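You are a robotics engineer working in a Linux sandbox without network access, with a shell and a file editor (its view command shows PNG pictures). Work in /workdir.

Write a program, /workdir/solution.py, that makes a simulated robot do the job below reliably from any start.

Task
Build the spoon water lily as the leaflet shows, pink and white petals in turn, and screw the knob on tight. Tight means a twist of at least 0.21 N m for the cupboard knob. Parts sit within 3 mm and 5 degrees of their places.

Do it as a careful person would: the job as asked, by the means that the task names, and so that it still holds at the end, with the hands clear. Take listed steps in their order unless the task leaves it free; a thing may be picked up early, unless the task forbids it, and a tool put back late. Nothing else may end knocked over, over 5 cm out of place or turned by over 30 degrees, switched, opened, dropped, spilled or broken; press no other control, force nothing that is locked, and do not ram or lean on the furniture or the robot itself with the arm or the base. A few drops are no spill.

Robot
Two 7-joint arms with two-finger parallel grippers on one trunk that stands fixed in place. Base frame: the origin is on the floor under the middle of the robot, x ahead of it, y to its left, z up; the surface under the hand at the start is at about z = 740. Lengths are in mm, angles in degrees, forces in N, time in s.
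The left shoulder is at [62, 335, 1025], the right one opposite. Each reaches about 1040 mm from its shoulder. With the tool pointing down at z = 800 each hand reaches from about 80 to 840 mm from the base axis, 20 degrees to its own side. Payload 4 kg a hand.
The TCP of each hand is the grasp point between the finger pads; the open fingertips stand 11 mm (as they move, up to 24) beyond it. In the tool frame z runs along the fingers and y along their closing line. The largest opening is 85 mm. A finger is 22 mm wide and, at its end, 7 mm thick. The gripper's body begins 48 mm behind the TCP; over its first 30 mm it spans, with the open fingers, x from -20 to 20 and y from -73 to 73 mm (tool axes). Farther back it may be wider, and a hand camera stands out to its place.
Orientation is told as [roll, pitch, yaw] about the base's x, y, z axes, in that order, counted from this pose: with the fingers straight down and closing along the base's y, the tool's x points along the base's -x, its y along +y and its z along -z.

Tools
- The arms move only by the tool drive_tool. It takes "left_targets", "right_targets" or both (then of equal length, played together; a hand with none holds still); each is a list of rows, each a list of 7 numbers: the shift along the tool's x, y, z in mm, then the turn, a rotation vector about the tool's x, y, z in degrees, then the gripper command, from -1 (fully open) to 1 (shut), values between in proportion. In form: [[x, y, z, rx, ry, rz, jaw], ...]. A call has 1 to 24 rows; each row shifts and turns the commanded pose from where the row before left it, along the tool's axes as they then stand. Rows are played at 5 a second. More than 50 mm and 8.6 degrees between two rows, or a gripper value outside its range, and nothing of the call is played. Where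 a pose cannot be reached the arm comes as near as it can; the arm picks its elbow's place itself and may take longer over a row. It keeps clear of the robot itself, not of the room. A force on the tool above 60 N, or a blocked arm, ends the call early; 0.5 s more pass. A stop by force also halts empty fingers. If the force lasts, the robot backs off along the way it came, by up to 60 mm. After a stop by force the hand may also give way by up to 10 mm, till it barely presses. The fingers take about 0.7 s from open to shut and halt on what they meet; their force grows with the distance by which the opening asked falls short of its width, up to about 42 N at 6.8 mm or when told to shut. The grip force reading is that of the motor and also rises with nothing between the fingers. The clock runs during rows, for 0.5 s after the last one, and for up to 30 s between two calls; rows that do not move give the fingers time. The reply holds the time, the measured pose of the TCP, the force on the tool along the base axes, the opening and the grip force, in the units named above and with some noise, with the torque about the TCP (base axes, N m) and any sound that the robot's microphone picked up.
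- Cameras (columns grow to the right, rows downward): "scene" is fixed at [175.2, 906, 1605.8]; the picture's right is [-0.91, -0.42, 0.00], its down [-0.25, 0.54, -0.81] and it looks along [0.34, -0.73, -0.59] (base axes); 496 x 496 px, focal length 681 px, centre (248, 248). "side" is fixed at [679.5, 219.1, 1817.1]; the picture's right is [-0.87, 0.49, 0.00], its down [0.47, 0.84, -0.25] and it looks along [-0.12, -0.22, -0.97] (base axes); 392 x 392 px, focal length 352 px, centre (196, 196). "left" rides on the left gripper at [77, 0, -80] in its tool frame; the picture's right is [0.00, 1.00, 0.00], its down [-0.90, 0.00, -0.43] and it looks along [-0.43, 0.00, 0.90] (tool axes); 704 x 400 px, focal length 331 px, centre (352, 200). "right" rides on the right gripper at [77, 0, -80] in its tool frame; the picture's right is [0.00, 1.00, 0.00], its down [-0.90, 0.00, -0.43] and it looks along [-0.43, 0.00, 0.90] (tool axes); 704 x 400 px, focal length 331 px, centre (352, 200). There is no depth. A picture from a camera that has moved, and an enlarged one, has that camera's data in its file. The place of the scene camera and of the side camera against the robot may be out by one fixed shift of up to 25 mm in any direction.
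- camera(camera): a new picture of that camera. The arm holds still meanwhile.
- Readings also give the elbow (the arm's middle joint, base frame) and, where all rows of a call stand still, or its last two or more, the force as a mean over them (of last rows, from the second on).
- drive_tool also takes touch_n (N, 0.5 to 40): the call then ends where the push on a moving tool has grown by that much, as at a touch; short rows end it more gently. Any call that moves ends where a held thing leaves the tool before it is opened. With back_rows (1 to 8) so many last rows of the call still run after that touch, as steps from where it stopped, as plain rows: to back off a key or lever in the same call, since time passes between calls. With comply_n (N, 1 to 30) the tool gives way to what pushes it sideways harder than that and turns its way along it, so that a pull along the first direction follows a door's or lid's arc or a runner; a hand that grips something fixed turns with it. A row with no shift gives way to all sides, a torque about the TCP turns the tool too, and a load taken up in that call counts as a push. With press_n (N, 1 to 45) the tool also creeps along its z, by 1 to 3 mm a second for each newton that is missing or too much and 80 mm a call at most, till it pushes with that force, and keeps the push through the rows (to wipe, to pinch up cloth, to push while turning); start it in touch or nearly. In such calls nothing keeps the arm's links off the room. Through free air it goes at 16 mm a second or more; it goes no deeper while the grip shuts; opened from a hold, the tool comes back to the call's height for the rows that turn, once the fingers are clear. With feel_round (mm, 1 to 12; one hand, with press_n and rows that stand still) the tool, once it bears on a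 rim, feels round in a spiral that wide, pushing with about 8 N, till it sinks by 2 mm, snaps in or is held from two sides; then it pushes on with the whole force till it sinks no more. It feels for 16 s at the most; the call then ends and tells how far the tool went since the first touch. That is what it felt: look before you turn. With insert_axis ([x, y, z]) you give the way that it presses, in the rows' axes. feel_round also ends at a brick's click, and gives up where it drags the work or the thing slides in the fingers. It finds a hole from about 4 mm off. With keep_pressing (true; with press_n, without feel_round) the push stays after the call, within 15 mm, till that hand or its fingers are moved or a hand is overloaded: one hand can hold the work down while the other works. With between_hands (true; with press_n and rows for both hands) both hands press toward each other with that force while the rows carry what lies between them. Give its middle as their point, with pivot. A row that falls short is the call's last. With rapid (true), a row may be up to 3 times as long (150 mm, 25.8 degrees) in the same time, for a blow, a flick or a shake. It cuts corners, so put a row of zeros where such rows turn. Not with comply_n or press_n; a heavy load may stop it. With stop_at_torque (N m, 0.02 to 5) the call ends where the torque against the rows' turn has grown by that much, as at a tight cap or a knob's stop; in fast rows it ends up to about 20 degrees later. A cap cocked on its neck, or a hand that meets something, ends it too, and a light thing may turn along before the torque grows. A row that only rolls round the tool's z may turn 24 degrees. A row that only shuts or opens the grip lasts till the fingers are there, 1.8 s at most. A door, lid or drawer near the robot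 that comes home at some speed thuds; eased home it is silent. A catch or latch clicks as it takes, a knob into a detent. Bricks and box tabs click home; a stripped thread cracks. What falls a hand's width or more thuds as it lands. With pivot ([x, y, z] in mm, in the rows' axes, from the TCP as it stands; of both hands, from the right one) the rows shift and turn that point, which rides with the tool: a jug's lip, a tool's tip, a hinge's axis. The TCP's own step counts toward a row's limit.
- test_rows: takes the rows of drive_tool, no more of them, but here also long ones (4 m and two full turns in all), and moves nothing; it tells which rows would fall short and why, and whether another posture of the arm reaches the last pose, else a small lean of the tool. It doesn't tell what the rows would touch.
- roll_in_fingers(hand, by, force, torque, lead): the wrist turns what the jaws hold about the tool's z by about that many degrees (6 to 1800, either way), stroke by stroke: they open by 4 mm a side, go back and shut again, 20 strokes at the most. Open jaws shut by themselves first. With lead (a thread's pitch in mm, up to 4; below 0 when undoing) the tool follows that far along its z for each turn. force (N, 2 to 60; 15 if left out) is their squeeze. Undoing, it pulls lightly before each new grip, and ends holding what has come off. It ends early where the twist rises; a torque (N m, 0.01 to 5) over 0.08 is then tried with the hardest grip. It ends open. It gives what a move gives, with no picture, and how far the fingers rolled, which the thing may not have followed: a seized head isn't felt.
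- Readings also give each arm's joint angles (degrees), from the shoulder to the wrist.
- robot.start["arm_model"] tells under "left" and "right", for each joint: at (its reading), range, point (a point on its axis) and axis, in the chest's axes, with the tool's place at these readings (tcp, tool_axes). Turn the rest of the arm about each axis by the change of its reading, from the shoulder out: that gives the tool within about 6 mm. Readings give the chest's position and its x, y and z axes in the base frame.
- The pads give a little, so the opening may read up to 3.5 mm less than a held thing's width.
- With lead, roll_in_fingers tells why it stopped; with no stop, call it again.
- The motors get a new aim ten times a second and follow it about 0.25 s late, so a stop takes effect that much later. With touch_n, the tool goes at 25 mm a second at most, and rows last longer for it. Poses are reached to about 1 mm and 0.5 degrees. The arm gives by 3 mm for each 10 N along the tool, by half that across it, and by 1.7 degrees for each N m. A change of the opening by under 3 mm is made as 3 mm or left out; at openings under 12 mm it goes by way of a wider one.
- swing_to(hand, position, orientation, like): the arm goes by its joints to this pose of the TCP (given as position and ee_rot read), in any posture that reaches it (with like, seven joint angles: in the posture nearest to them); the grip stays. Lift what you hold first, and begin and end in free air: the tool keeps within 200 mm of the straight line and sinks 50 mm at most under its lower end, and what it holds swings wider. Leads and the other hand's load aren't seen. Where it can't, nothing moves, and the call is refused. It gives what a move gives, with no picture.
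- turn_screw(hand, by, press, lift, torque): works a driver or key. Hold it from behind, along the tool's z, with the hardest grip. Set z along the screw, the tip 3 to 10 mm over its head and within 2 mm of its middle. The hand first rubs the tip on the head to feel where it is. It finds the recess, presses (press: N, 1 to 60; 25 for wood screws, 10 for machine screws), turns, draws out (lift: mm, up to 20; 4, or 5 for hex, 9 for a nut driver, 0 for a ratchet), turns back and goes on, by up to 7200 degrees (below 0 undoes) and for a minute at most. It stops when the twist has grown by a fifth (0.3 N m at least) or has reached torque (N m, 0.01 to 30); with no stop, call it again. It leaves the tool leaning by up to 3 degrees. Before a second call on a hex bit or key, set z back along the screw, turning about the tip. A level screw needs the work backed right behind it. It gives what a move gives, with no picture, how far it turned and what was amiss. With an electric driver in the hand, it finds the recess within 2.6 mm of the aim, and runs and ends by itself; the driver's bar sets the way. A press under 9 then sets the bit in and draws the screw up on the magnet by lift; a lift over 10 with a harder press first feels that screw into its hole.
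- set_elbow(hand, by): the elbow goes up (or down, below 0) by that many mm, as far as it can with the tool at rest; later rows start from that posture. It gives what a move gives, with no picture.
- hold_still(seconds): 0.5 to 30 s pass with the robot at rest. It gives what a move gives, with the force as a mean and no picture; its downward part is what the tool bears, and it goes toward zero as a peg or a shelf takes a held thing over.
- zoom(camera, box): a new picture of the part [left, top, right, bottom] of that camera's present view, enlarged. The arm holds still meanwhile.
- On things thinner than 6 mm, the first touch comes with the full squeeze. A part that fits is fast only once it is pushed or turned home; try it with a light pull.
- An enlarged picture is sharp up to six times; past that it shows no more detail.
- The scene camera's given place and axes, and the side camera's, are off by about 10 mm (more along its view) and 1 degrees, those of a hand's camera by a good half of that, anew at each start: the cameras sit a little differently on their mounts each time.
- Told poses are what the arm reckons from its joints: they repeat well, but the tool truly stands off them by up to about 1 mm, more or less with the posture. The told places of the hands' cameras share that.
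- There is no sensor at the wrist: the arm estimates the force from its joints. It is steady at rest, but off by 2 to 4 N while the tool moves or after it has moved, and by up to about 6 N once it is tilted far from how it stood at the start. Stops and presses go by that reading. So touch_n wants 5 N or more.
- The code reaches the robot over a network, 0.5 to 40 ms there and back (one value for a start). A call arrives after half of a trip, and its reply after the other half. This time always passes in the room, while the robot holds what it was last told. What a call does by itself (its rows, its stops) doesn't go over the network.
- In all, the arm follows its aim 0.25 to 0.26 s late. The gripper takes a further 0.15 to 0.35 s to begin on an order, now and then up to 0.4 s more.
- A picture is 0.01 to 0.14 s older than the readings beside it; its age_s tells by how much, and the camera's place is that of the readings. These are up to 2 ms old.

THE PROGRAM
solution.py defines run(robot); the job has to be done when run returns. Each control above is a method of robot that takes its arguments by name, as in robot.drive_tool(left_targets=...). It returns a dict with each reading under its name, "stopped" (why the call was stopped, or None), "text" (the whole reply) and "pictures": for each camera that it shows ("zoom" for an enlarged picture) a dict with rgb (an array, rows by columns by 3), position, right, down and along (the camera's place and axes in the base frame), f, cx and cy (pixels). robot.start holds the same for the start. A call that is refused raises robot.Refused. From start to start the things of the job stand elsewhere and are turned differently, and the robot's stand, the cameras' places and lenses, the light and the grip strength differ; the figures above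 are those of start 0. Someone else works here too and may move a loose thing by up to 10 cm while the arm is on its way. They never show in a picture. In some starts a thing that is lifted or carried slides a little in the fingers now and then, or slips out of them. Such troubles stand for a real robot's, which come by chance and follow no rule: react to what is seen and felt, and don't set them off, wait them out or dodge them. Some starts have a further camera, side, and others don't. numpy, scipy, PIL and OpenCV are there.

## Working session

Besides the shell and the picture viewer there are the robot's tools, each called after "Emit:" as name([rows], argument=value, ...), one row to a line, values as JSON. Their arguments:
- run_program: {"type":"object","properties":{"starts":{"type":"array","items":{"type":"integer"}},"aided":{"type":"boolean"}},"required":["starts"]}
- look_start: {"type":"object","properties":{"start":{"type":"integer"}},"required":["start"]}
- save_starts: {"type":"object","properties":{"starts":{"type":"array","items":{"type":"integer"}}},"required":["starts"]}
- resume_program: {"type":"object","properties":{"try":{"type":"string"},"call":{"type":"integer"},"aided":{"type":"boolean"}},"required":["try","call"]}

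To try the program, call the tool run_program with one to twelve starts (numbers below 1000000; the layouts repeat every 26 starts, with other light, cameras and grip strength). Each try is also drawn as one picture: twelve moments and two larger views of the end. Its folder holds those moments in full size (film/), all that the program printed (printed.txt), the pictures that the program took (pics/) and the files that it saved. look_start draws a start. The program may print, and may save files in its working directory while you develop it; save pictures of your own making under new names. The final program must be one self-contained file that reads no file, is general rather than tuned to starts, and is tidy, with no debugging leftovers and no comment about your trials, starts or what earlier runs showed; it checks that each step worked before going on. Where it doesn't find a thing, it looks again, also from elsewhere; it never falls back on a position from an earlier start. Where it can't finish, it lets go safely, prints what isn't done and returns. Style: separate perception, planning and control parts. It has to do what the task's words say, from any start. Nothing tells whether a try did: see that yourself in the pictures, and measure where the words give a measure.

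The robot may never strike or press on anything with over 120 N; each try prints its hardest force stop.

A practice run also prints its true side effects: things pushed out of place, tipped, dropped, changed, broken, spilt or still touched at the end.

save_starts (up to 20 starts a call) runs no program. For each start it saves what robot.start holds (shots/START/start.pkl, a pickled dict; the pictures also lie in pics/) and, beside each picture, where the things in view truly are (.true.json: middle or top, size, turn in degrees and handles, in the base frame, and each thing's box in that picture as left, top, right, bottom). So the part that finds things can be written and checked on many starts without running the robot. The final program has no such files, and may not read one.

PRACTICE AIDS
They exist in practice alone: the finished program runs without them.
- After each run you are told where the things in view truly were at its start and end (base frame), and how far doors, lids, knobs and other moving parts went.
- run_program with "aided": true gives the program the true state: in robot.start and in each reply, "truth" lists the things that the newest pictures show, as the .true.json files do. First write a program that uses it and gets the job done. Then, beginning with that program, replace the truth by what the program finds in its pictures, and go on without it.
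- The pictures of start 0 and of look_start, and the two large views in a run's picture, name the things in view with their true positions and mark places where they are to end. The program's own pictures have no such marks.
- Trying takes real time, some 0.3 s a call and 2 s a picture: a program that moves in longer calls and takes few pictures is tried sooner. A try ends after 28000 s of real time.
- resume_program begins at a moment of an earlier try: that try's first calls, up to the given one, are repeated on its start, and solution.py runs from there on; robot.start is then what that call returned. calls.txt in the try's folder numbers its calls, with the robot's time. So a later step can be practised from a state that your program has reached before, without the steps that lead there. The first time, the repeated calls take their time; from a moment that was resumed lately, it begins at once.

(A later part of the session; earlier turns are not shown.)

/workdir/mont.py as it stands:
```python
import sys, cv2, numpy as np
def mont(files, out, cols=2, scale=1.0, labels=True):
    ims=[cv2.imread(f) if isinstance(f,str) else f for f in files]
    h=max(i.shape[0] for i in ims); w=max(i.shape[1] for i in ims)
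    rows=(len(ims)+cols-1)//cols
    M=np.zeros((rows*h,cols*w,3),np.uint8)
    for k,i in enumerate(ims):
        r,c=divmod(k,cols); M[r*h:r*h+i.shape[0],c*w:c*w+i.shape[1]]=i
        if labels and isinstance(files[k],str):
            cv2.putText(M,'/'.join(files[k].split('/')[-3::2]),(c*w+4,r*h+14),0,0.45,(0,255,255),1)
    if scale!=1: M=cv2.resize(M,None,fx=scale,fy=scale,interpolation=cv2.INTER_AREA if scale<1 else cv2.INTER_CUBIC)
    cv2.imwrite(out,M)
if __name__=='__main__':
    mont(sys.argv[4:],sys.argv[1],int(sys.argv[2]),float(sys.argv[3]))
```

View /workdir/v/top.png

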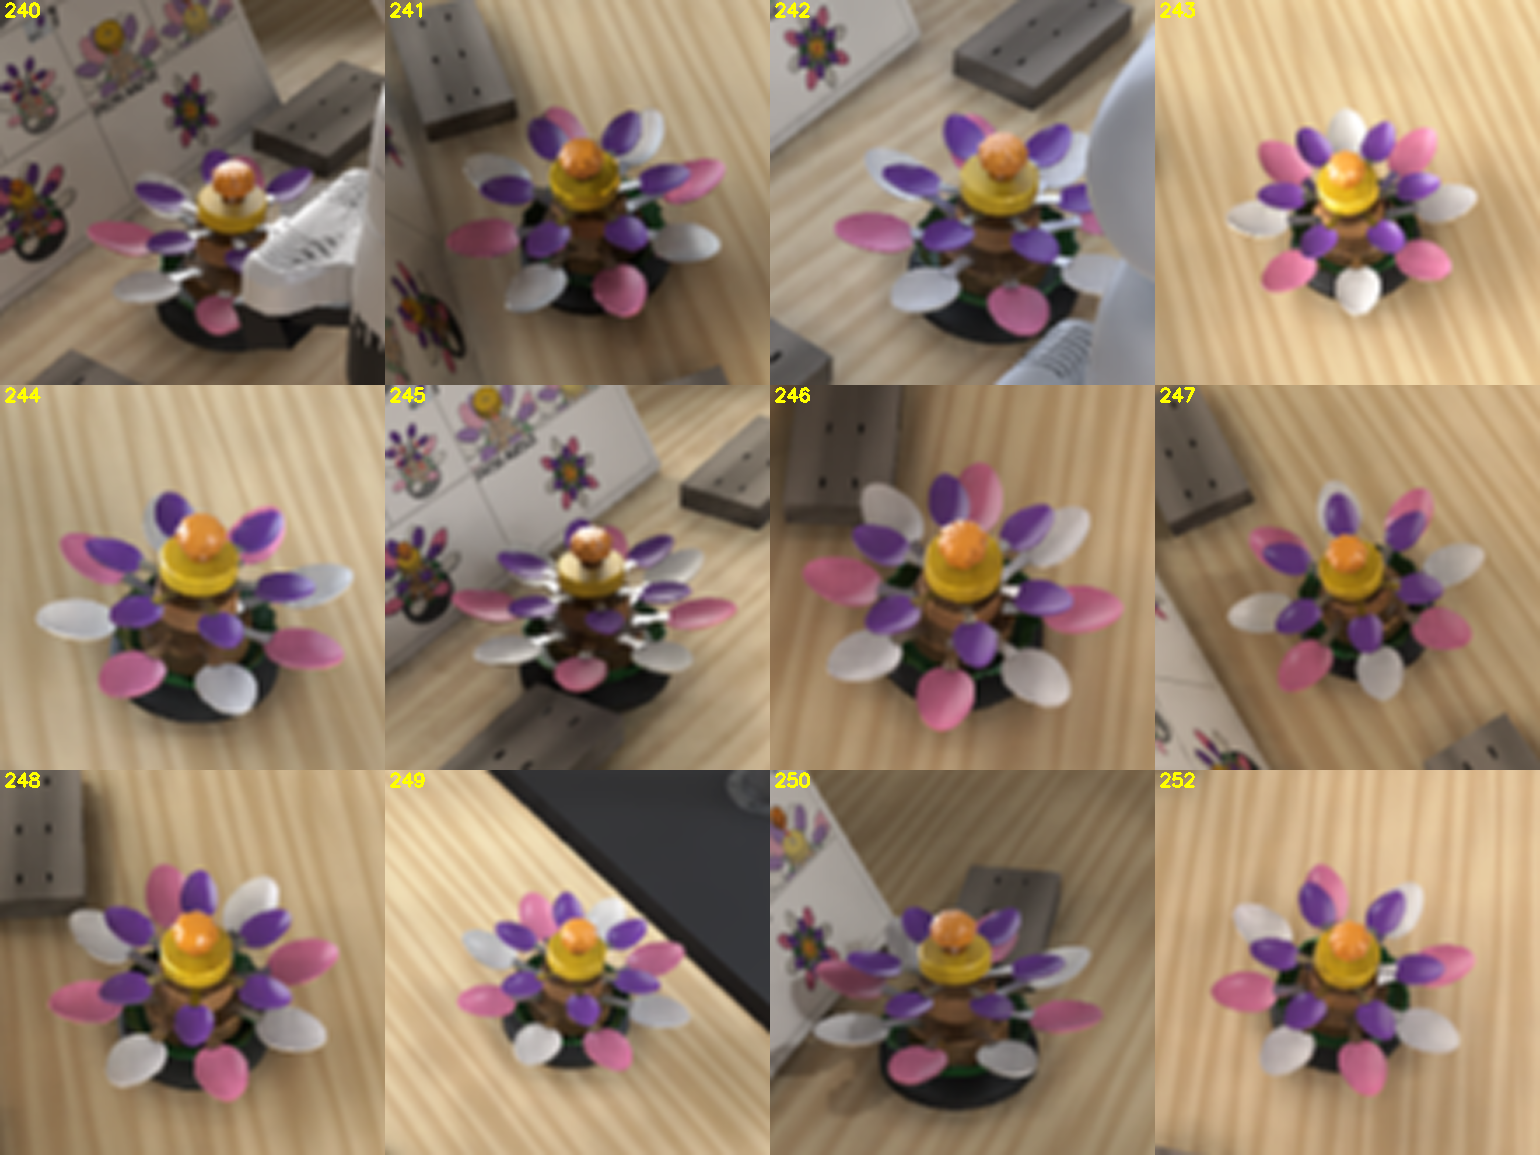

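```bash
cd /workdir && python -m pyflakes solution.py 2>&1 | head; grep -n "#" solution.py | head -150; grep -n "print(" solution.py
```

```text
python3.13: No module named pyflakes
20:# ======================================================================================
21:# Geometry: poses are 4 x 4 matrices, lengths are in mm, angles in degrees
22:# ======================================================================================
201:# ======================================================================================
202:# Shapes of the parts and of the hand
203:# ======================================================================================
355:# ======================================================================================
356:# Perception: pictures, and solids fitted to their edges
357:# ======================================================================================
359:TONES = np.array([[1 / 3, 1, 0.5], [1 / 3, -1, 0.5], [1 / 3, 0, -1]], np.float32)  # light, red, yellow
535:    score: float                # share of the visible edge points that lie on an edge
537:    shares: dict                # that share for each tag
593:# ======================================================================================
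594:# Perception: finding the things on the table
595:# ======================================================================================
601:    contrast: tuple             # the mix of light, red and yellow in which it stands out
602:    outline: tuple              # length and breadth
603:    red: tuple                  # its tones against the table's: least and most
605:    turns: tuple = (0,)         # the turns against its outline that are worth a try
606:    rests: tuple = ((0, 0),)    # pitch, and height over the table
607:    hues: tuple = (-180, 180)   # the angle from red toward yellow
608:    topples: tuple = ()         # the pitches at which it may lie after a fall
609:    edgewise: tuple = ()        # its outline if it stands on its rim
617:FOUND, LIKELY, SURE = 0.5, 0.7, 0.77        # the scores of a fit from which on a find counts as such
642:    evidence: float = 0.0       # the score's excess, weighted by how much edge it rests on
900:    FITTINGS = (90, 1380)       # how far they may stand out from a wall, and from what height on
901:    SURELY_FREE = (790, 510)    # the space ahead and to each side that the robot stands in
969:# ======================================================================================
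970:# Perception: what is known of the table
971:# ======================================================================================
978:        self.held = None        # the thing in the fingers, in the tool's frame
979:        self.vanished = []      # things that a new look did not find at their places
980:        self.moved = collections.defaultdict(lambda: np.zeros(3))       # how far the hands have moved each kind
1083:# ======================================================================================
1084:# Planning: the arms' postures
1085:# ======================================================================================
1092:    LEAST_BENDS = {1: -30.0, 3: 20.0, 5: 12.0}     # of the shoulder, the elbow and the wrist
1093:    OFF_CHEST = 205.0                              # the wrist's least distance from the middle of the chest
1177:# ======================================================================================
1178:# Planning: room for the hand
1179:# ======================================================================================
1230:    # margins: aside, and above
1271:# ======================================================================================
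1272:# Planning: ways to hold the parts, and their seats
1273:# ======================================================================================
1277:    tool: np.ndarray            # in the thing's frame
1279:    opening: float              # on the way in
1281:    firm: bool = True           # good for building the part in
1282:    axial: bool = False         # the fingers slide on along their own length, not from above
1283:    reach: float = 0.0          # how far they have to slide in under something
1366:    flats = np.add(around, 7.5)     # a boss that is gripped between its flats turns in the fingers
1411:    entry: float = 0.0          # the height at which it begins to go in
1412:    base: Thing = None          # the thing that takes it
1461:# ======================================================================================
1462:# Planning: which hand takes which part, and where it puts it
1463:# ======================================================================================
1474:    seats: list                 # where the thing is wanted
1475:    direct: bool                # or else it is first put down somewhere better
1477:    pull: np.ndarray = None     # if given, the thing is not lifted but dragged by this much
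1483:    STEEPEST = 64.0             # the tool's greatest lean
1484:    RACK_PLAY = 32.0            # how far a rack may be moved in all
1489:        self.failures = {hand: [] for hand in arms}     # tool poses at which something went wrong
1584:        handle, = self.world.built("small hub") or [stand]      # over that hub too little of the rod is free
1838:# ======================================================================================
1839:# Planning: ways through the free air
1840:# ======================================================================================
1925:# ======================================================================================
1926:# Control: one hand's moves, grip and camera
1927:# ======================================================================================
1945:    GIVE = 1.7                  # degrees for each N m
2084:# ======================================================================================
2085:# Control: getting about and looking round
2086:# ======================================================================================
2091:    # for each hand: y of the camera, and y of the middle of its picture
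2093:    # height, yaw, and the angles aside and up at which a thing shows
2230:# ======================================================================================
2231:# Control: taking parts, building them in and putting them down
2232:# ======================================================================================
2236:    TIGHT, WELL_TIGHT = 0.21, 0.28      # N m; the second leaves room for the error of the measure
2241:        self.firm = False       # whether the present hold is good for building the thing in
2242:        self.gripped = None     # how the held thing sat in the fingers when it last slid or was taken
2243:        self.aim = None         # the tool's pose for the grasp or the seat at hand
2244:        self.lost_at = None     # where a thing was last known to be
2245:        self.twist = 0.0        # what the knob has been tightened with
2521:            entered = self.height_over(seat) < seat.entry - 4      # drawn out now, it could take its base along
2584:# ======================================================================================
2585:# The job
2586:# ======================================================================================
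2595:    PATIENCE = 20               # moves and tries for one part
2620:            except (Setback, ValueError, cv2.error) as setback:     # the last two: a picture that is of no use
2621:                print(f"Trying again: {setback}.")
2709:        print(f"The lily is built, and its knob is tightened with about {job.twist:.2f} N m.")
2711:        print(f"Stopped: {reason}. Not built in: {', '.join(job.lacking(PARTS)) or 'nothing'}.")
2715:        print("The hand could not be brought to its side.")
```

```bash
cd /workdir && sed -n 1,40p solution.py; grep -n "^class \|^def " solution.py | head -120; cat src/i_job.py | head -420
```

```text
"""Builds the spoon water lily of the leaflet and screws its knob on tight.

Perception fits models of the parts to the pictures of the hand cameras. Planning chooses a hand, a grasp
and a seat for each part, and makes room where there is none. Control carries that out and checks it; after
a setback the job goes on from a new look.
"""

import collections
import contextlib
import functools
import itertools
from dataclasses import dataclass, field, replace

import cv2
import numpy as np
from scipy.optimize import least_squares, linear_sum_assignment
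from scipy.spatial import ConvexHull
from scipy.spatial.transform import Rotation

# ======================================================================================
# Geometry: poses are 4 x 4 matrices, lengths are in mm, angles in degrees
# ======================================================================================

X, Y, Z = np.eye(3)
TOOL_DOWN = np.diag([-1.0, 1.0, -1.0, 1.0])


def unit(v):
    return v / np.maximum(np.linalg.norm(v, axis=-1, keepdims=True), 1e-9)


def frame(rotation=np.eye(3), origin=(0, 0, 0)):
    pose = np.eye(4)
    pose[:3, :3], pose[:3, 3] = rotation, origin
    return pose


def shift(*xyz):
    return frame(origin=np.ravel(xyz))

28:def unit(v):
32:def frame(rotation=np.eye(3), origin=(0, 0, 0)):
38:def shift(*xyz):
42:def turn(axis, angle=1.0):
47:def raised(pose, height):
51:def inverse(pose):
55:def place(pose, points):
59:def rotation_vector(pose):
63:def angle_between(a, b):
67:def heading(v):
71:def wrap(angle, period=360.0):
75:def tilt_of(pose):
79:def blend(a, b, share):
86:def pose_from_reading(position, angles):
90:def reading_from_pose(pose):
95:def ring(radius, z, count=32):
100:def corners(xs, ys, zs):
104:def along_segments(starts, ends, spacing):
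114:class Convex:
153:class Mark:
160:class Solid:
205:def lathe(profile, tag=None, count=32, crease=170.0):
209:def slot_mark(pose, width):
214:def underside_mark(radius, z, tag="hole"):
218:class Hub(Solid):
231:class Spoon(Solid):
258:def rack_solid(length, columns, pitch, slot_width):
264:def tin_solid():
274:def knob_solid():
282:def leaflet_solid():
289:def under_board(leaflet, points):
324:def fingertip(opening):
329:def prism(half_depth, outline):
334:def fingers_solid(opening):
362:class View:
454:def sharpened(picture, tiles):
465:def edge_strength(tags, slopes):
486:class Edges:
533:class Fit:
540:def nudged(pose, pivot, step):
545:def fit_solid(solid, pose, views, slack, blurs=(3.0, 1.5, 0.7, 0.3), others=(), spacing=1.5):
567:def best_fit(solid, poses, views, slack, blurs=(3.0, 1.5, 0.7, 0.3), others=(), finalists=3, doubt=lambda pose: 0):
578:def fit_mount(marks):
598:class Looks:
638:class Thing:
661:def gap_between(thing, pose):
666:class Grid:
681:class TopView:
726:def hub_for(kind):
730:def centre_of(kind):
736:def resting_pose(kind, turned, height, view, point):
743:def lying_poses(kind, view, point, angle):
749:def toppled_poses(kind, pitch, view, point):
755:def tumbled_poses(spoon):
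761:def has_colour(kind, view, pose, outline):
766:def as_obstacles(things):
770:def height_over_table(kind, pose):
774:def settled(kind, pose):
781:def grounded(thing, view):
787:def is_toppled(thing):
791:def lying_slack(thing, doubt):
797:def fit_lying(kind, guesses, views, blurs, others, former=None):
812:def or_toppled(thing, seen_in, views, blurs, others):
822:def refit_lying(thing, seen_in, views, blurs, others):
832:def stands_in_line(thing, point, view):
837:def sightings(view, kinds, known):
859:def same_place(a, b):
866:def merged(found, views, known):
878:def find_leaflet(views):
887:def largest_patch(mask):
892:def opened(mask, size):
896:class Ground:
973:class World:
1087:class Arm:
1181:def surface_points(piece, spacing):
1192:def hand_points(opening, coarse=False):
1201:def forearm_points(joints):
1211:def relief(kind, pose):
1226:class Heights:
1276:class Grasp:
1289:def pinch(point, width, pitch, past, roll=0.0):
1295:def spoon_grasps(spoon):
1324:def round_grasps(width, depth, turns, firm_lean=30):
1335:def righting_grasps(width, height, turns):
1342:def rod_grasps():
1348:def rack_grasps(length):
1354:def tin_grasps():
1362:def grasps_of(kind):
1378:def firm_grasps(kind):
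1382:def pushers(thing, way, level):
1407:class Seat:
1426:def slot_seat(hub, slot):
1431:def slot_of(spoon, hub):
1435:def white_heading(world):
1441:def misalignment(world):
1447:def seats_for(kind, world):
1470:class Pick:
1480:class Planner:
1842:def camera_pose(eye, target, top):
1849:def looking_down(point, height, yaw, aside=0.0, up=15.0):
1854:class Router:
1929:class Setback(Exception):
1933:class NoWay(Setback):
1937:def expect(condition, otherwise, setback=Setback):
1942:class Hand:
2088:class Mover:
2234:class Handler(Mover):
2588:class GiveUp(Exception):
2592:class Job(Handler):
2705:def run(robot):


# ======================================================================================
# The job
# ======================================================================================

class GiveUp(Exception):
    """The job can't be finished."""


class Job(Handler):
    """The leaflet's steps in their order."""

    PATIENCE = 20               # moves and tries for one part
    VANTAGES = [np.array([x, y, TABLE]) for y in (-450, -150, 150, 450) for x in (400, 720)]

    def __init__(self, robot):
        super().__init__(robot)
        self.linings_left = 3

    def lacking(self, kinds):
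        return [kind for kind in kinds if len(self.world.built(kind)) < LOOKS[kind].count]

    def next_kinds(self):
        return next(filter(None, map(self.lacking, STEPS)), [])

    def do(self):
        while self.next_kinds():
            self.persist(self.advance)
        if self.twist < self.TIGHT:
            raise GiveUp("the knob does not get tight")

    def persist(self, step):
        """Repeats a step till it tells that it has worked."""
        for _ in range(self.PATIENCE):
            try:
                if step():
                    return
            except (Setback, ValueError, cv2.error) as setback:     # the last two: a picture that is of no use
                print(f"Trying again: {setback}.")
                self.recover()
        raise GiveUp("a step keeps failing")

    def recover(self):
        self.hand.rest(1.0)
        if self.aim is not None:
            self.planner.failures[self.hand.name].append(self.aim)
            self.aim = None
        if self.world.held and not self.is_holding():
            self.lost_at = place(self.hand.pose, self.world.held.centre) * [1, 1, 0] + (TABLE + 10) * Z
            self.world.held = None

    def advance(self):
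        """One move toward the next part's being built in; returns whether it is."""
        world, kinds, built = self.world, self.next_kinds(), len(self.world.lily)
        if world.held:
            return self.deliver(seats_for(world.held.kind, world) if world.held.kind in kinds else [])
        self.find(kinds)
        if kinds == ["stand"]:
            world.lily = world.lying("stand")
            world.forget(world.crown)
        if len(world.lily) > built:
            return True
        pick = self.choose_pick(kinds)
        if pick.pull is not None:
            (self.drag if pick.grasp.width else self.push)(pick)
        elif pick.thing in world.lily:
            self.linings_left -= 1
            self.line_up(pick)
        else:
            self.take(pick)
            self.firm &= pick.direct
            return self.deliver(pick.seats)
        return False

    def deliver(self, wanted):
        """Builds the held part in, or else puts it down at a better place."""
        if wanted and self.firm and self.build_in(wanted):
            return True
        self.put_down(wanted)
        return False

    def choose_pick(self, kinds):
        pick = (self.planner.stand_pick()
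                or (self.linings_left and self.planner.lining_pick())
                or (self.world.built("large hub") and self.planner.clearing_pick())
                or self.planner.next_pick(kinds, self.hand.name))
        if not pick:
            self.lose(self.world.lying(*kinds)[0], "can't be taken as it seems to lie")
        return pick

    def find(self, kinds):
        """Looks for what has been lost, and makes sure that all parts of these kinds are known."""
        def lacks(some):
            return sorted(set(some) & set(self.world.missing()))

        if self.world.ground.edges is None:
            self.survey()
        if self.lost_at is not None:
            if self.world.lily and np.linalg.norm((self.lost_at - self.world.crown.centre)[:2]) < 100:
                for kind in lacks(kinds):
                    self.confirm(kind, seats_for(kind, self.world), [])
            for point in [self.lost_at, *(self.lost_at + ring(130, 0, 4))]:
                if lacks(PARTS):
                    self.look_over(point)
            self.lost_at = None
        for point in self.world.ground.unknown_places()[:4] + self.VANTAGES:
            if lacks(kinds):
                self.look_over(point, 340.0)
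        if lacks(kinds):
            self.world.vanished.clear()
            self.survey()
        if lacks(kinds):
            raise GiveUp(f"a {lacks(kinds)[0]} is nowhere to be seen")

    def withdraw(self):
        """Puts down what the hand holds, and clears the table; returns whether that is done."""
        if self.world.held:
            self.put_down([])
        self.park()
        return True


def run(robot):
    job = Job(robot)
    try:
        job.do()
        print(f"The lily is built, and its knob is tightened with about {job.twist:.2f} N m.")
    except GiveUp as reason:
        print(f"Stopped: {reason}. Not built in: {', '.join(job.lacking(PARTS)) or 'nothing'}.")
    try:
        job.persist(job.withdraw)
    except GiveUp:
        print("The hand could not be brought to its side.")
```

Emit:
run_program(starts=[251,253,254,255,256,257,258,259,260,261,262,263])

```text
start 251: the program ran to its end; ended at 2174 s after 1459 calls; force stops 0; side effects: none; picture: runs/070_start251/film.png
truly, at the start (base frame, mm): lily stand middle [695.0, 75.0, 795.0], turned -80.0 degrees; tart tin middle [540.0, -249.0, 748.0], turned -96.0 degrees; large hub middle [531.0, -373.0, 756.0], turned -97.0 degrees; soup spoon middle [563.0, 296.0, 743.0], turned 99.0 degrees; soup spoon middle [381.0, 319.0, 743.0], turned -71.0 degrees; soup spoon middle [505.0, 406.0, 743.0], turned 113.0 degrees; soup spoon middle [543.0, -41.0, 743.0], turned -40.0 degrees; soup spoon middle [518.0, 190.0, 743.0], turned 136.0 degrees; soup spoon middle [697.0, 230.0, 743.0], turned -84.0 degrees; soup spoon middle [750.0, 294.0, 743.0], turned 23.0 degrees; soup spoon middle [694.0, 508.0, 743.0], turned -92.0 degrees; small hub middle [415.0,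 -148.0, 761.0], turned -2.0 degrees; teaspoon middle [561.0, 13.0, 742.0], turned 137.0 degrees; teaspoon middle [649.0, -393.0, 742.0], turned 0.0 degrees; teaspoon middle [658.0, -277.0, 760.0], turned 91.0 degrees; teaspoon middle [672.0, -90.0, 742.0], turned 0.0 degrees
truly, at the end (base frame, mm): lily stand middle [674.0, 87.0, 795.0], turned -74.0 degrees; tart tin middle [673.0, 87.0, 770.0], turned -108.0 degrees; large hub middle [674.0, 87.0, 780.0], turned -180.0 degrees; soup spoon middle [604.0, 86.0, 787.0], turned -180.0 degrees; soup spoon middle [723.0, 136.0, 787.0], turned 45.0 degrees; soup spoon middle [674.0, 17.0, 787.0], turned -90.0 degrees; soup spoon middle [723.0, 38.0, 787.0], turned -45.0 degrees; soup spoon middle [673.0, 156.0, 787.0], turned 90.0 degrees; soup spoon middle [625.0, 37.0, 787.0], turned -135.0 degrees; soup spoon middle [743.0, 87.0, 787.0], turned 0.0 degrees; soup spoon middle [624.0, 136.0, 787.0], turned 135.0 degrees; small hub middle [674.0, 88.0, 818.0], turned 0.0 degrees; teaspoon middle [625.0, 87.0, 817.0], turned -180.0 degrees; teaspoon middle [699.0, 46.0, 817.0], turned -60.0 degrees; teaspoon middle [698.0, 130.0, 817.0], turned 60.0 degrees; teaspoon middle [723.0, 89.0, 817.0], turned 0.0 degrees
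Trying again: the white spoon is not between the fingers as it should be.
The lily is built, and its knob is tightened with about 0.34 N m.

start 253: the program ran to its end; ended at 2006 s after 1352 calls; force stops 0; side effects: none; picture: runs/070_start253/film.png
truly, at the start (base frame, mm): lily stand middle [625.0, 50.0, 795.0], turned -90.0 degrees; tart tin middle [324.0, -217.0, 748.0], turned -149.0 degrees; large hub middle [407.0, -15.0, 756.0], turned 76.0 degrees; soup spoon middle [492.0, 480.0, 743.0], turned 31.0 degrees; soup spoon middle [618.0, 155.0, 743.0], turned -177.0 degrees; soup spoon middle [483.0, 366.0, 743.0], turned -8.0 degrees; soup spoon middle [578.0, 235.0, 767.0], turned 180.0 degrees; soup spoon middle [773.0, 387.0, 743.0], turned -27.0 degrees; soup spoon middle [385.0, 145.0, 743.0], turned 53.0 degrees; soup spoon middle [685.0, 164.0, 743.0], turned 59.0 degrees; soup spoon middle [513.0, -44.0, 743.0], turned 93.0 degrees; small hub middle [498.0, -154.0, 761.0], turned -60.0 degrees; teaspoon middle [717.0, -2.0, 742.0], turned -89.0 degrees; teaspoon middle [640.0, -54.0, 742.0], turned 174.0 degrees; teaspoon middle [585.0, -137.0, 742.0], turned -99.0 degrees; teaspoon middle [484.0, -308.0, 742.0], turned -128.0 degrees
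truly, at the end (base frame, mm): lily stand middle [625.0, 50.0, 795.0], turned -94.0 degrees; tart tin middle [624.0, 51.0, 770.0], turned -119.0 degrees; large hub middle [625.0, 50.0, 780.0], turned -170.0 degrees; soup spoon middle [636.0, -19.0, 787.0], turned -80.0 degrees; soup spoon middle [585.0, -7.0, 787.0], turned -125.0 degrees; soup spoon middle [693.0, 62.0, 787.0], turned 10.0 degrees; soup spoon middle [665.0, 106.0, 787.0], turned 55.0 degrees; soup spoon middle [556.0, 38.0, 787.0], turned -170.0 degrees; soup spoon middle [682.0, 10.0, 787.0], turned -35.0 degrees; soup spoon middle [613.0, 118.0, 787.0], turned 100.0 degrees; soup spoon middle [568.0, 90.0, 787.0], turned 145.0 degrees; small hub middle [625.0, 51.0, 818.0], turned -23.0 degrees; teaspoon middle [631.0, 2.0, 817.0], turned -83.0 degrees; teaspoon middle [670.0, 32.0, 817.0], turned -23.0 degrees; teaspoon middle [580.0, 69.0, 817.0], turned 157.0 degrees; teaspoon middle [586.0, 21.0, 817.0], turned -143.0 degrees
Trying again: the large hub is no longer where it was.
Trying again: the arm has no room to take the pink spoon so.
The lily is built, and its knob is tightened with about 0.29 N m.

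start 254: the program ran to its end; ended at 1853 s after 1198 calls; force stops 0; side effects: none; picture: runs/070_start254/film.png
truly, at the start (base frame, mm): lily stand middle [672.0, -33.0, 795.0], turned -114.0 degrees; tart tin middle [565.0, -278.0, 748.0], turned 94.0 degrees; large hub middle [361.0, -374.0, 756.0], turned -57.0 degrees; soup spoon middle [545.0, 417.0, 743.0], turned -28.0 degrees; soup spoon middle [567.0, 261.0, 743.0], turned 86.0 degrees; soup spoon middle [437.0, 279.0, 743.0], turned -149.0 degrees; soup spoon middle [502.0, 139.0, 743.0], turned -122.0 degrees; soup spoon middle [837.0, 316.0, 743.0], turned -156.0 degrees; soup spoon middle [675.0, 461.0, 743.0], turned -103.0 degrees; soup spoon middle [540.0, 2.0, 743.0], turned 161.0 degrees; soup spoon middle [794.0, 205.0, 743.0], turned 24.0 degrees; small hub middle [691.0, -492.0, 761.0], turned -66.0 degrees; teaspoon middle [749.0, 98.0, 742.0], turned 171.0 degrees; teaspoon middle [425.0, -220.0, 742.0], turned 102.0 degrees; teaspoon middle [842.0, -533.0, 742.0], turned 114.0 degrees; teaspoon middle [734.0, -216.0, 760.0], turned -161.0 degrees
truly, at the end (base frame, mm): lily stand middle [672.0, -33.0, 795.0], turned -115.0 degrees; tart tin middle [672.0, -33.0, 770.0], turned -80.0 degrees; large hub middle [672.0, -33.0, 780.0], turned -89.0 degrees; soup spoon middle [671.0, 37.0, 787.0], turned 91.0 degrees; soup spoon middle [623.0, -82.0, 787.0], turned -134.0 degrees; soup spoon middle [741.0, -32.0, 787.0], turned 1.0 degrees; soup spoon middle [721.0, -81.0, 787.0], turned -44.0 degrees; soup spoon middle [602.0, -34.0, 787.0], turned -179.0 degrees; soup spoon middle [622.0, 16.0, 787.0], turned 136.0 degrees; soup spoon middle [673.0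, -102.0, 787.0], turned -89.0 degrees; soup spoon middle [721.0, 17.0, 787.0], turned 46.0 degrees; small hub middle [672.0, -33.0, 818.0], turned 150.0 degrees; teaspoon middle [672.0, 16.0, 817.0], turned 90.0 degrees; teaspoon middle [714.0, -58.0, 817.0], turned -30.0 degrees; teaspoon middle [671.0, -82.0, 817.0], turned -90.0 degrees; teaspoon middle [630.0, -8.0, 817.0], turned 150.0 degrees
Trying again: the tin is no longer where it was.
Trying again: a move was stopped: stopped in row 3 (right hand): the held thing left the tool; the commanded pose is now the measured one.
Trying again: a move was stopped: stopped in row 3 (right hand): the held thing left the tool; the commanded pose is now the measured one.
The lily is built, and its knob is tightened with about 0.31 N m.

start 255: the program ran to its end; ended at 1987 s after 1322 calls; force stops 0; side effects: none; picture: runs/070_start255/film.png
truly, at the start (base frame, mm): lily stand middle [625.0, -50.0, 795.0], turned -90.0 degrees; tart tin middle [479.0, -286.0, 748.0], turned 61.0 degrees; large hub middle [528.0, -473.0, 756.0], turned 87.0 degrees; soup spoon middle [507.0, 248.0, 743.0], turned -103.0 degrees; soup spoon middle [512.0, 50.0, 743.0], turned -87.0 degrees; soup spoon middle [593.0, 52.0, 743.0], turned 96.0 degrees; soup spoon middle [562.0, -153.0, 743.0], turned -166.0 degrees; soup spoon middle [556.0, 427.0, 743.0], turned 11.0 degrees; soup spoon middle [734.0, 341.0, 756.0], turned 173.0 degrees; soup spoon middle [857.0, 254.0, 743.0], turned -152.0 degrees; soup spoon middle [417.0, 93.0, 743.0], turned -96.0 degrees; small hub middle [627.0, -484.0, 761.0], turned -86.0 degrees; teaspoon middle [723.0, -183.0, 742.0], turned 50.0 degrees; teaspoon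 middle [608.0, -280.0, 750.0], turned -84.0 degrees; teaspoon middle [597.0, -398.0, 742.0], turned 90.0 degrees; teaspoon middle [665.0, -159.0, 742.0], turned 155.0 degrees
truly, at the end (base frame, mm): lily stand middle [625.0, -50.0, 795.0], turned -90.0 degrees; tart tin middle [626.0, -49.0, 770.0], turned 65.0 degrees; large hub middle [626.0, -49.0, 780.0], turned 45.0 degrees; soup spoon middle [695.0, -50.0, 787.0], turned 0.0 degrees; soup spoon middle [676.0, -1.0, 787.0], turned 45.0 degrees; soup spoon middle [626.0, -119.0, 787.0], turned -90.0 degrees; soup spoon middle [576.0, -98.0, 787.0], turned -135.0 degrees; soup spoon middle [556.0, -49.0, 787.0], turned 180.0 degrees; soup spoon middle [577.0, 0.0, 787.0], turned 135.0 degrees; soup spoon middle [626.0, 20.0, 787.0], turned 90.0 degrees; soup spoon middle [674.0, -99.0, 787.0], turned -45.0 degrees; small hub middle [625.0, -49.0, 818.0], turned 59.0 degrees; teaspoon middle [601.0, -6.0, 817.0], turned 119.0 degrees; teaspoon middle [651.0, -8.0, 817.0], turned 59.0 degrees; teaspoon middle [577.0, -48.0, 817.0], turned 179.0 degrees; teaspoon middle [674.0, -50.0, 817.0], turned -1.0 degrees
The lily is built, and its knob is tightened with about 0.31 N m.

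start 256: the program ran to its end; ended at 1888 s after 1273 calls; force stops 0; side effects: none; picture: runs/070_start256/film.png
truly, at the start (base frame, mm): lily stand middle [620.0, 2.0, 795.0], turned -93.0 degrees; tart tin middle [412.0, -213.0, 748.0], turned 140.0 degrees; large hub middle [395.0, -379.0, 756.0], turned -140.0 degrees; soup spoon middle [710.0, 386.0, 743.0], turned 39.0 degrees; soup spoon middle [361.0, 157.0, 743.0], turned 87.0 degrees; soup spoon middle [467.0, -70.0, 743.0], turned 179.0 degrees; soup spoon middle [440.0, 330.0, 743.0], turned 23.0 degrees; soup spoon middle [497.0, 193.0, 743.0], turned -114.0 degrees; soup spoon middle [746.0, 291.0, 743.0], turned -28.0 degrees; soup spoon middle [375.0, -8.0, 743.0], turned 14.0 degrees; soup spoon middle [576.0, 112.0, 743.0], turned 1.0 degrees; small hub middle [879.0, -342.0, 761.0], turned -75.0 degrees; teaspoon middle [717.0, 39.0, 742.0], turned 79.0 degrees; teaspoon middle [722.0, -410.0, 742.0], turned 148.0 degrees; teaspoon middle [686.0, -282.0, 760.0], turned 8.0 degrees; teaspoon middle [584.0, -221.0, 742.0], turned 102.0 degrees
truly, at the end (base frame, mm): lily stand middle [621.0, 2.0, 795.0], turned -94.0 degrees; tart tin middle [622.0, 2.0, 770.0], turned 155.0 degrees; large hub middle [622.0, 2.0, 780.0], turned 179.0 degrees; soup spoon middle [691.0, 1.0, 787.0], turned -1.0 degrees; soup spoon middle [573.0, 51.0, 787.0], turned 134.0 degrees; soup spoon middle [621.0, -68.0, 787.0], turned -91.0 degrees; soup spoon middle [671.0, 51.0, 787.0], turned 44.0 degrees; soup spoon middle [552.0, 3.0, 787.0], turned 179.0 degrees; soup spoon middle [671.0, -48.0, 787.0], turned -46.0 degrees; soup spoon middle [622.0, 71.0, 787.0], turned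 89.0 degrees; soup spoon middle [573.0, -47.0, 787.0], turned -136.0 degrees; small hub middle [621.0, 2.0, 818.0], turned 0.0 degrees; teaspoon middle [670.0, 2.0, 817.0], turned 0.0 degrees; teaspoon middle [573.0, 2.0, 817.0], turned 180.0 degrees; teaspoon middle [645.0, 44.0, 817.0], turned 60.0 degrees; teaspoon middle [597.0, 44.0, 817.0], turned 120.0 degrees
Trying again: the knob is no longer where it was.
Trying again: there is less room round the teaspoon than it seemed.
The lily is built, and its knob is tightened with about 0.34 N m.

start 257: the program ran to its end; ended at 1947 s after 1260 calls; force stops 0; side effects: none; picture: runs/070_start257/film.png
truly, at the start (base frame, mm): lily stand middle [389.0, 67.0, 795.0], turned 58.0 degrees; tart tin middle [488.0, -168.0, 748.0], turned -108.0 degrees; large hub middle [483.0, -309.0, 756.0], turned -99.0 degrees; soup spoon middle [479.0, 203.0, 743.0], turned 12.0 degrees; soup spoon middle [625.0, 568.0, 743.0], turned -113.0 degrees; soup spoon middle [418.0, 384.0, 743.0], turned -125.0 degrees; soup spoon middle [557.0, -8.0, 743.0], turned 84.0 degrees; soup spoon middle [733.0, 471.0, 743.0], turned 61.0 degrees; soup spoon middle [607.0, 381.0, 763.0], turned -20.0 degrees; soup spoon middle [804.0, 315.0, 743.0], turned 78.0 degrees; soup spoon middle [701.0, 232.0, 743.0], turned 63.0 degrees; small hub middle [818.0, -313.0, 761.0], turned -121.0 degrees; teaspoon middle [750.0, -60.0, 742.0], turned -172.0 degrees; teaspoon middle [452.0, -66.0, 742.0], turned 15.0 degrees; teaspoon middle [732.0, -16.0, 742.0], turned 92.0 degrees; teaspoon middle [633.0, 10.0, 742.0], turned 105.0 degrees
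truly, at the end (base frame, mm): lily stand middle [389.0, 67.0, 795.0], turned 58.0 degrees; tart tin middle [390.0, 67.0, 770.0], turned 84.0 degrees; large hub middle [390.0, 68.0, 780.0], turned -91.0 degrees; soup spoon middle [391.0, 137.0, 787.0], turned 89.0 degrees; soup spoon middle [342.0, 118.0, 787.0], turned 134.0 degrees; soup spoon middle [389.0, -2.0, 787.0], turned -91.0 degrees; soup spoon middle [439.0, 116.0, 787.0], turned 44.0 degrees; soup spoon middle [320.0, 69.0, 787.0], turned 179.0 degrees; soup spoon middle [339.0, 20.0, 787.0], turned -136.0 degrees; soup spoon middle [459.0, 67.0, 787.0], turned -1.0 degrees; soup spoon middle [438.0, 17.0, 787.0], turned -46.0 degrees; small hub middle [390.0, 67.0, 818.0], turned -121.0 degrees; teaspoon middle [366.0, 110.0, 817.0], turned 119.0 degrees; teaspoon middle [415.0, 109.0, 817.0], turned 59.0 degrees; teaspoon middle [364.0, 26.0, 817.0], turned -121.0 degrees; teaspoon middle [341.0, 68.0, 817.0], turned 179.0 degrees
Trying again: the pink spoon is no longer where it was.
Trying again: there is less room round the pink spoon than it seemed.
The lily is built, and its knob is tightened with about 0.30 N m.

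start 258: the program ran to its end; ended at 1936 s after 1246 calls; force stops 0; side effects: none; picture: runs/070_start258/film.png
truly, at the start (base frame, mm): lily stand middle [649.0, 18.0, 795.0], turned -128.0 degrees; tart tin middle [465.0, -212.0, 748.0], turned 92.0 degrees; large hub middle [571.0, -484.0, 756.0], turned 173.0 degrees; soup spoon middle [421.0, 373.0, 743.0], turned -1.0 degrees; soup spoon middle [894.0, 327.0, 743.0], turned 50.0 degrees; soup spoon middle [537.0, 27.0, 743.0], turned 180.0 degrees; soup spoon middle [730.0, 296.0, 743.0], turned 25.0 degrees; soup spoon middle [812.0, 442.0, 743.0], turned -145.0 degrees; soup spoon middle [449.0, 223.0, 743.0], turned -62.0 degrees; soup spoon middle [728.0, 199.0, 743.0], turned -96.0 degrees; soup spoon middle [509.0, 88.0, 743.0], turned 178.0 degrees; small hub middle [895.0, -277.0, 761.0], turned -165.0 degrees; teaspoon middle [638.0, -383.0, 742.0], turned 16.0 degrees; teaspoon middle [448.0, -129.0, 742.0], turned 123.0 degrees; teaspoon middle [658.0, -98.0, 742.0], turned 2.0 degrees; teaspoon middle [575.0, -217.0, 742.0], turned -104.0 degrees
truly, at the end (base frame, mm): lily stand middle [649.0, 18.0, 795.0], turned -128.0 degrees; tart tin middle [648.0, 18.0, 770.0], turned 102.0 degrees; large hub middle [649.0, 19.0, 780.0], turned -106.0 degrees; soup spoon middle [588.0, -15.0, 787.0], turned -151.0 degrees; soup spoon middle [582.0, 37.0, 787.0], turned 164.0 degrees; soup spoon middle [683.0, -42.0, 787.0], turned -61.0 degrees; soup spoon middle [716.0, 0.0, 787.0], turned -16.0 degrees; soup spoon middle [710.0, 52.0, 787.0], turned 29.0 degrees; soup spoon middle [668.0, 85.0, 787.0], turned 74.0 degrees; soup spoon middle [615.0, 79.0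, 787.0], turned 119.0 degrees; soup spoon middle [630.0, -48.0, 787.0], turned -106.0 degrees; small hub middle [650.0, 18.0, 818.0], turned 179.0 degrees; teaspoon middle [625.0, -24.0, 817.0], turned -121.0 degrees; teaspoon middle [601.0, 19.0, 817.0], turned 179.0 degrees; teaspoon middle [626.0, 60.0, 817.0], turned 119.0 degrees; teaspoon middle [698.0, 17.0, 817.0], turned -1.0 degrees
Trying again: the arm has no room to take the pink spoon so.
The lily is built, and its knob is tightened with about 0.29 N m.

start 259: the program ran to its end; ended at 1812 s after 1197 calls; force stops 0; side effects: none; picture: runs/070_start259/film.png
truly, at the start (base frame, mm): lily stand middle [593.0, -8.0, 795.0], turned -177.0 degrees; tart tin middle [380.0, -110.0, 748.0], turned -69.0 degrees; large hub middle [454.0, -316.0, 756.0], turned 22.0 degrees; soup spoon middle [467.0, 97.0, 743.0], turned -101.0 degrees; soup spoon middle [380.0, 184.0, 743.0], turned -93.0 degrees; soup spoon middle [733.0, 30.0, 743.0], turned -137.0 degrees; soup spoon middle [610.0, 123.0, 761.0], turned 93.0 degrees; soup spoon middle [790.0, 343.0, 743.0], turned -145.0 degrees; soup spoon middle [464.0, 406.0, 743.0], turned -145.0 degrees; soup spoon middle [746.0, 110.0, 743.0], turned 129.0 degrees; soup spoon middle [454.0, 292.0, 743.0], turned -168.0 degrees; small hub middle [671.0, -419.0, 761.0], turned 46.0 degrees; teaspoon middle [777.0, -424.0, 742.0], turned 109.0 degrees; teaspoon middle [657.0, -112.0, 742.0], turned -13.0 degrees; teaspoon middle [546.0, -212.0, 742.0], turned 18.0 degrees; teaspoon middle [613.0, -126.0, 742.0], turned 162.0 degrees
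truly, at the end (base frame, mm): lily stand middle [593.0, -8.0, 795.0], turned -178.0 degrees; tart tin middle [593.0, -9.0, 770.0], turned -73.0 degrees; large hub middle [593.0, -8.0, 780.0], turned -1.0 degrees; soup spoon middle [524.0, -7.0, 787.0], turned 179.0 degrees; soup spoon middle [545.0, 42.0, 787.0], turned 134.0 degrees; soup spoon middle [593.0, -77.0, 787.0], turned -91.0 degrees; soup spoon middle [642.0, -57.0, 787.0], turned -46.0 degrees; soup spoon middle [663.0, -8.0, 787.0], turned -1.0 degrees; soup spoon middle [544.0, -56.0, 787.0], turned -136.0 degrees; soup spoon middle [594.0, 62.0, 787.0], turned 89.0 degrees; soup spoon middle [643.0, 41.0, 787.0], turned 44.0 degrees; small hub middle [593.0, -9.0, 818.0], turned -31.0 degrees; teaspoon middle [551.0, -33.0, 817.0], turned -151.0 degrees; teaspoon middle [635.0, -34.0, 817.0], turned -31.0 degrees; teaspoon middle [551.0, 16.0, 817.0], turned 149.0 degrees; teaspoon middle [635.0, 15.0, 817.0], turned 29.0 degrees
The lily is built, and its knob is tightened with about 0.28 N m.

start 260: the program ran to its end; ended at 1960 s after 1281 calls; force stops 0; side effects: none; picture: runs/070_start260/film.png
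truly, at the start (base frame, mm): lily stand middle [654.0, -133.0, 795.0], turned -77.0 degrees; tart tin middle [396.0, -260.0, 748.0], turned -119.0 degrees; large hub middle [503.0, -536.0, 756.0], turned 174.0 degrees; soup spoon middle [414.0, 233.0, 743.0], turned -74.0 degrees; soup spoon middle [589.0, 327.0, 743.0], turned -172.0 degrees; soup spoon middle [501.0, -61.0, 743.0], turned -147.0 degrees; soup spoon middle [524.0, 128.0, 743.0], turned -85.0 degrees; soup spoon middle [662.0, 211.0, 763.0], turned -110.0 degrees; soup spoon middle [759.0, 260.0, 743.0], turned 110.0 degrees; soup spoon middle [822.0, 147.0, 743.0], turned 163.0 degrees; soup spoon middle [736.0, 2.0, 743.0], turned 116.0 degrees; small hub middle [479.0, -406.0, 761.0], turned -51.0 degrees; teaspoon middle [729.0, -423.0, 760.0], turned -156.0 degrees; teaspoon middle [721.0, -294.0, 760.0], turned -86.0 degrees; teaspoon middle [868.0, -415.0, 742.0], turned 50.0 degrees; teaspoon middle [768.0, -370.0, 742.0], turned 12.0 degrees
truly, at the end (base frame, mm): lily stand middle [654.0, -133.0, 795.0], turned -77.0 degrees; tart tin middle [654.0, -132.0, 770.0], turned -144.0 degrees; large hub middle [653.0, -133.0, 780.0], turned 29.0 degrees; soup spoon middle [620.0, -73.0, 787.0], turned 119.0 degrees; soup spoon middle [720.0, -152.0, 787.0], turned -16.0 degrees; soup spoon middle [593.0, -168.0, 787.0], turned -151.0 degrees; soup spoon middle [634.0, -200.0, 787.0], turned -106.0 degrees; soup spoon middle [687.0, -194.0, 787.0], turned -61.0 degrees; soup spoon middle [672.0, -67.0, 787.0], turned 74.0 degrees; soup spoon middle [714.0, -100.0, 787.0], turned 29.0 degrees; soup spoon middle [586.0, -115.0, 787.0], turned 164.0 degrees; small hub middle [654.0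, -133.0, 818.0], turned 61.0 degrees; teaspoon middle [703.0, -132.0, 817.0], turned 1.0 degrees; teaspoon middle [606.0, -133.0, 817.0], turned -179.0 degrees; teaspoon middle [679.0, -90.0, 817.0], turned 61.0 degrees; teaspoon middle [679.0, -175.0, 817.0], turned -60.0 degrees
The lily is built, and its knob is tightened with about 0.30 N m.

start 261: the program ran to its end; ended at 1967 s after 1276 calls; force stops 0; side effects: none; picture: runs/070_start261/film.png
truly, at the start (base frame, mm): lily stand middle [668.0, -66.0, 795.0], turned 82.0 degrees; tart tin middle [544.0, -219.0, 748.0], turned -93.0 degrees; large hub middle [381.0, -159.0, 756.0], turned 94.0 degrees; soup spoon middle [442.0, 81.0, 743.0], turned -51.0 degrees; soup spoon middle [460.0, 168.0, 743.0], turned -156.0 degrees; soup spoon middle [508.0, -35.0, 743.0], turned 177.0 degrees; soup spoon middle [634.0, 187.0, 763.0], turned -167.0 degrees; soup spoon middle [696.0, 311.0, 743.0], turned 75.0 degrees; soup spoon middle [884.0, 260.0, 743.0], turned -152.0 degrees; soup spoon middle [650.0, 456.0, 743.0], turned -166.0 degrees; soup spoon middle [712.0, 57.0, 743.0], turned 130.0 degrees; small hub middle [558.0, -384.0, 761.0], turned -110.0 degrees; teaspoon middle [656.0, -166.0, 742.0], turned -58.0 degrees; teaspoon middle [568.0, -456.0, 742.0], turned -175.0 degrees; teaspoon middle [769.0, -410.0, 742.0], turned -166.0 degrees; teaspoon middle [337.0, -342.0, 742.0], turned 70.0 degrees
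truly, at the end (base frame, mm): lily stand middle [666.0, -66.0, 795.0], turned 80.0 degrees; tart tin middle [666.0, -66.0, 770.0], turned -80.0 degrees; large hub middle [666.0, -66.0, 780.0], turned 118.0 degrees; soup spoon middle [699.0, -127.0, 787.0], turned -62.0 degrees; soup spoon middle [686.0, 1.0, 787.0], turned 73.0 degrees; soup spoon middle [727.0, -33.0, 787.0], turned 28.0 degrees; soup spoon middle [645.0, -132.0, 787.0], turned -107.0 degrees; soup spoon middle [605.0, -99.0, 787.0], turned -152.0 degrees; soup spoon middle [600.0, -45.0, 787.0], turned 163.0 degrees; soup spoon middle [633.0, -4.0, 787.0], turned 118.0 degrees; soup spoon middle [732.0, -87.0, 787.0], turned -17.0 degrees; small hub middle [666.0, -67.0, 818.0], turned 115.0 degrees; teaspoon middle [618.0, -62.0, 817.0], turned 175.0 degrees; teaspoon middle [639.0, -107.0, 817.0], turned -125.0 degrees; teaspoon middle [715.0, -71.0, 817.0], turned -5.0 degrees; teaspoon middle [646.0, -22.0, 817.0], turned 115.0 degrees
Trying again: the arm has no room to take the pink spoon so.
The lily is built, and its knob is tightened with about 0.28 N m.

start 262: the program ran to its end; ended at 2054 s after 1312 calls; force stops 0; side effects: none; picture: runs/070_start262/film.png
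truly, at the start (base frame, mm): lily stand middle [659.0, -71.0, 795.0], turned -118.0 degrees; tart tin middle [523.0, -287.0, 748.0], turned -90.0 degrees; large hub middle [697.0, -465.0, 756.0], turned 25.0 degrees; soup spoon middle [605.0, 354.0, 743.0], turned -7.0 degrees; soup spoon middle [781.0, 223.0, 743.0], turned -26.0 degrees; soup spoon middle [698.0, 305.0, 743.0], turned -89.0 degrees; soup spoon middle [693.0, 61.0, 743.0], turned 68.0 degrees; soup spoon middle [833.0, 289.0, 743.0], turned 61.0 degrees; soup spoon middle [344.0, 362.0, 743.0], turned -61.0 degrees; soup spoon middle [648.0, 182.0, 767.0], turned -8.0 degrees; soup spoon middle [461.0, 92.0, 743.0], turned -148.0 degrees; small hub middle [551.0, -419.0, 761.0], turned 43.0 degrees; teaspoon middle [369.0, 17.0, 742.0], turned -82.0 degrees; teaspoon middle [479.0, -132.0, 742.0], turned 132.0 degrees; teaspoon middle [710.0, -213.0, 760.0], turned -106.0 degrees; teaspoon middle [926.0, -341.0, 742.0], turned -126.0 degrees
truly, at the end (base frame, mm): lily stand middle [658.0, -71.0, 795.0], turned -119.0 degrees; tart tin middle [658.0, -72.0, 770.0], turned -79.0 degrees; large hub middle [659.0, -71.0, 780.0], turned -121.0 degrees; soup spoon middle [676.0, -139.0, 787.0], turned -76.0 degrees; soup spoon middle [695.0, -12.0, 787.0], turned 59.0 degrees; soup spoon middle [592.0, -88.0, 787.0], turned -166.0 degrees; soup spoon middle [624.0, -131.0, 787.0], turned -121.0 degrees; soup spoon middle [727.0, -55.0, 787.0], turned 14.0 degrees; soup spoon middle [600.0, -35.0, 787.0], turned 149.0 degrees; soup spoon middle [643.0, -4.0, 787.0], turned 104.0 degrees; soup spoon middle [719.0, -107.0, 787.0], turned -31.0 degrees; small hub middle [658.0, -71.0, 818.0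], turned -166.0 degrees; teaspoon middle [645.0, -118.0, 817.0], turned -106.0 degrees; teaspoon middle [692.0, -106.0, 817.0], turned -46.0 degrees; teaspoon middle [625.0, -36.0, 817.0], turned 134.0 degrees; teaspoon middle [706.0, -60.0, 817.0], turned 14.0 degrees
Trying again: there is less room round the teaspoon than it seemed.
The lily is built, and its knob is tightened with about 0.31 N m.

start 263: the program ran to its end; ended at 1717 s after 1132 calls; force stops 0; side effects: none; picture: runs/070_start263/film.png
truly, at the start (base frame, mm): lily stand middle [387.0, 89.0, 795.0], turned -146.0 degrees; tart tin middle [452.0, -273.0, 748.0], turned -110.0 degrees; large hub middle [481.0, -503.0, 756.0], turned 8.0 degrees; soup spoon middle [397.0, 357.0, 743.0], turned -73.0 degrees; soup spoon middle [715.0, 0.0, 743.0], turned 176.0 degrees; soup spoon middle [446.0, 227.0, 743.0], turned 5.0 degrees; soup spoon middle [774.0, 233.0, 743.0], turned 66.0 degrees; soup spoon middle [660.0, 295.0, 761.0], turned -101.0 degrees; soup spoon middle [682.0, 205.0, 767.0], turned 0.0 degrees; soup spoon middle [557.0, 247.0, 743.0], turned -81.0 degrees; soup spoon middle [653.0, -102.0, 743.0], turned -51.0 degrees; small hub middle [694.0, -458.0, 761.0], turned 68.0 degrees; teaspoon middle [565.0, -147.0, 742.0], turned -98.0 degrees; teaspoon middle [669.0, -365.0, 760.0], turned 131.0 degrees; teaspoon middle [290.0, -311.0, 742.0], turned -45.0 degrees; teaspoon middle [635.0, -443.0, 742.0], turned -171.0 degrees
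truly, at the end (base frame, mm): lily stand middle [386.0, 89.0, 795.0], turned -146.0 degrees; tart tin middle [386.0, 89.0, 770.0], turned -126.0 degrees; large hub middle [386.0, 89.0, 780.0], turned -119.0 degrees; soup spoon middle [452.0, 108.0, 787.0], turned 16.0 degrees; soup spoon middle [420.0, 150.0, 787.0], turned 61.0 degrees; soup spoon middle [367.0, 156.0, 787.0], turned 106.0 degrees; soup spoon middle [351.0, 29.0, 787.0], turned -119.0 degrees; soup spoon middle [404.0, 22.0, 787.0], turned -74.0 degrees; soup spoon middle [446.0, 55.0, 787.0], turned -29.0 degrees; soup spoon middle [319.0, 70.0, 787.0], turned -164.0 degrees; soup spoon middle [325.0, 123.0, 787.0], turned 151.0 degrees; small hub middle [387.0, 90.0, 818.0], turned -15.0 degrees; teaspoon middle [399.0, 42.0, 817.0], turned -75.0 degrees; teaspoon middle [375.0, 137.0, 817.0], turned 105.0 degrees; teaspoon middle [434.0, 77.0, 817.0], turned -15.0 degrees; teaspoon middle [421.0, 124.0, 817.0], turned 45.0 degrees
Trying again: the pink spoon lies otherwise than it seemed.
The lily is built, and its knob is tightened with about 0.34 N m.
```

```bash
cd /workdir && cmp solution.py good_068_clean.py && echo "solution.py is the clean build" && python endv.py 070 && ls runs/070_start254 && cat runs/070_start254/printed.txt && cat runs/070_start251/printed.txt && cat endv.py
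```

```text
solution.py is the clean build
calls.txt
film
film.png
pics
printed.txt
solution.py
Trying again: the tin is no longer where it was.
Trying again: a move was stopped: stopped in row 3 (right hand): the held thing left the tool; the commanded pose is now the measured one.
Trying again: a move was stopped: stopped in row 3 (right hand): the held thing left the tool; the commanded pose is now the measured one.
The lily is built, and its knob is tightened with about 0.31 N m.
Trying again: the white spoon is not between the fingers as it should be.
The lily is built, and its knob is tightened with about 0.34 N m.
import sys,glob,cv2,numpy as np
from mont import mont
ims=[]
for d in sorted(glob.glob(f'runs/{sys.argv[1]}_start*')):
    im=cv2.imread(glob.glob(d+'/film/11_*')[0]); f=im.astype(np.float32)+10; b,g,r=f.transpose(2,0,1)
    m=((b/g>1.35)&(r/g>1.15)).astype(np.float32); m=cv2.GaussianBlur(m,(0,0),18); y,x=np.unravel_index(m.argmax(),m.shape)
    c=cv2.getRectSubPix(im,(110,110),(float(x),float(y))); c=cv2.resize(c,(385,385),interpolation=cv2.INTER_CUBIC); cv2.putText(c,d[-3:],(4,16),0,0.6,(0,255,255),2); ims.append(c)
mont(ims,'v/top.png',4)
```

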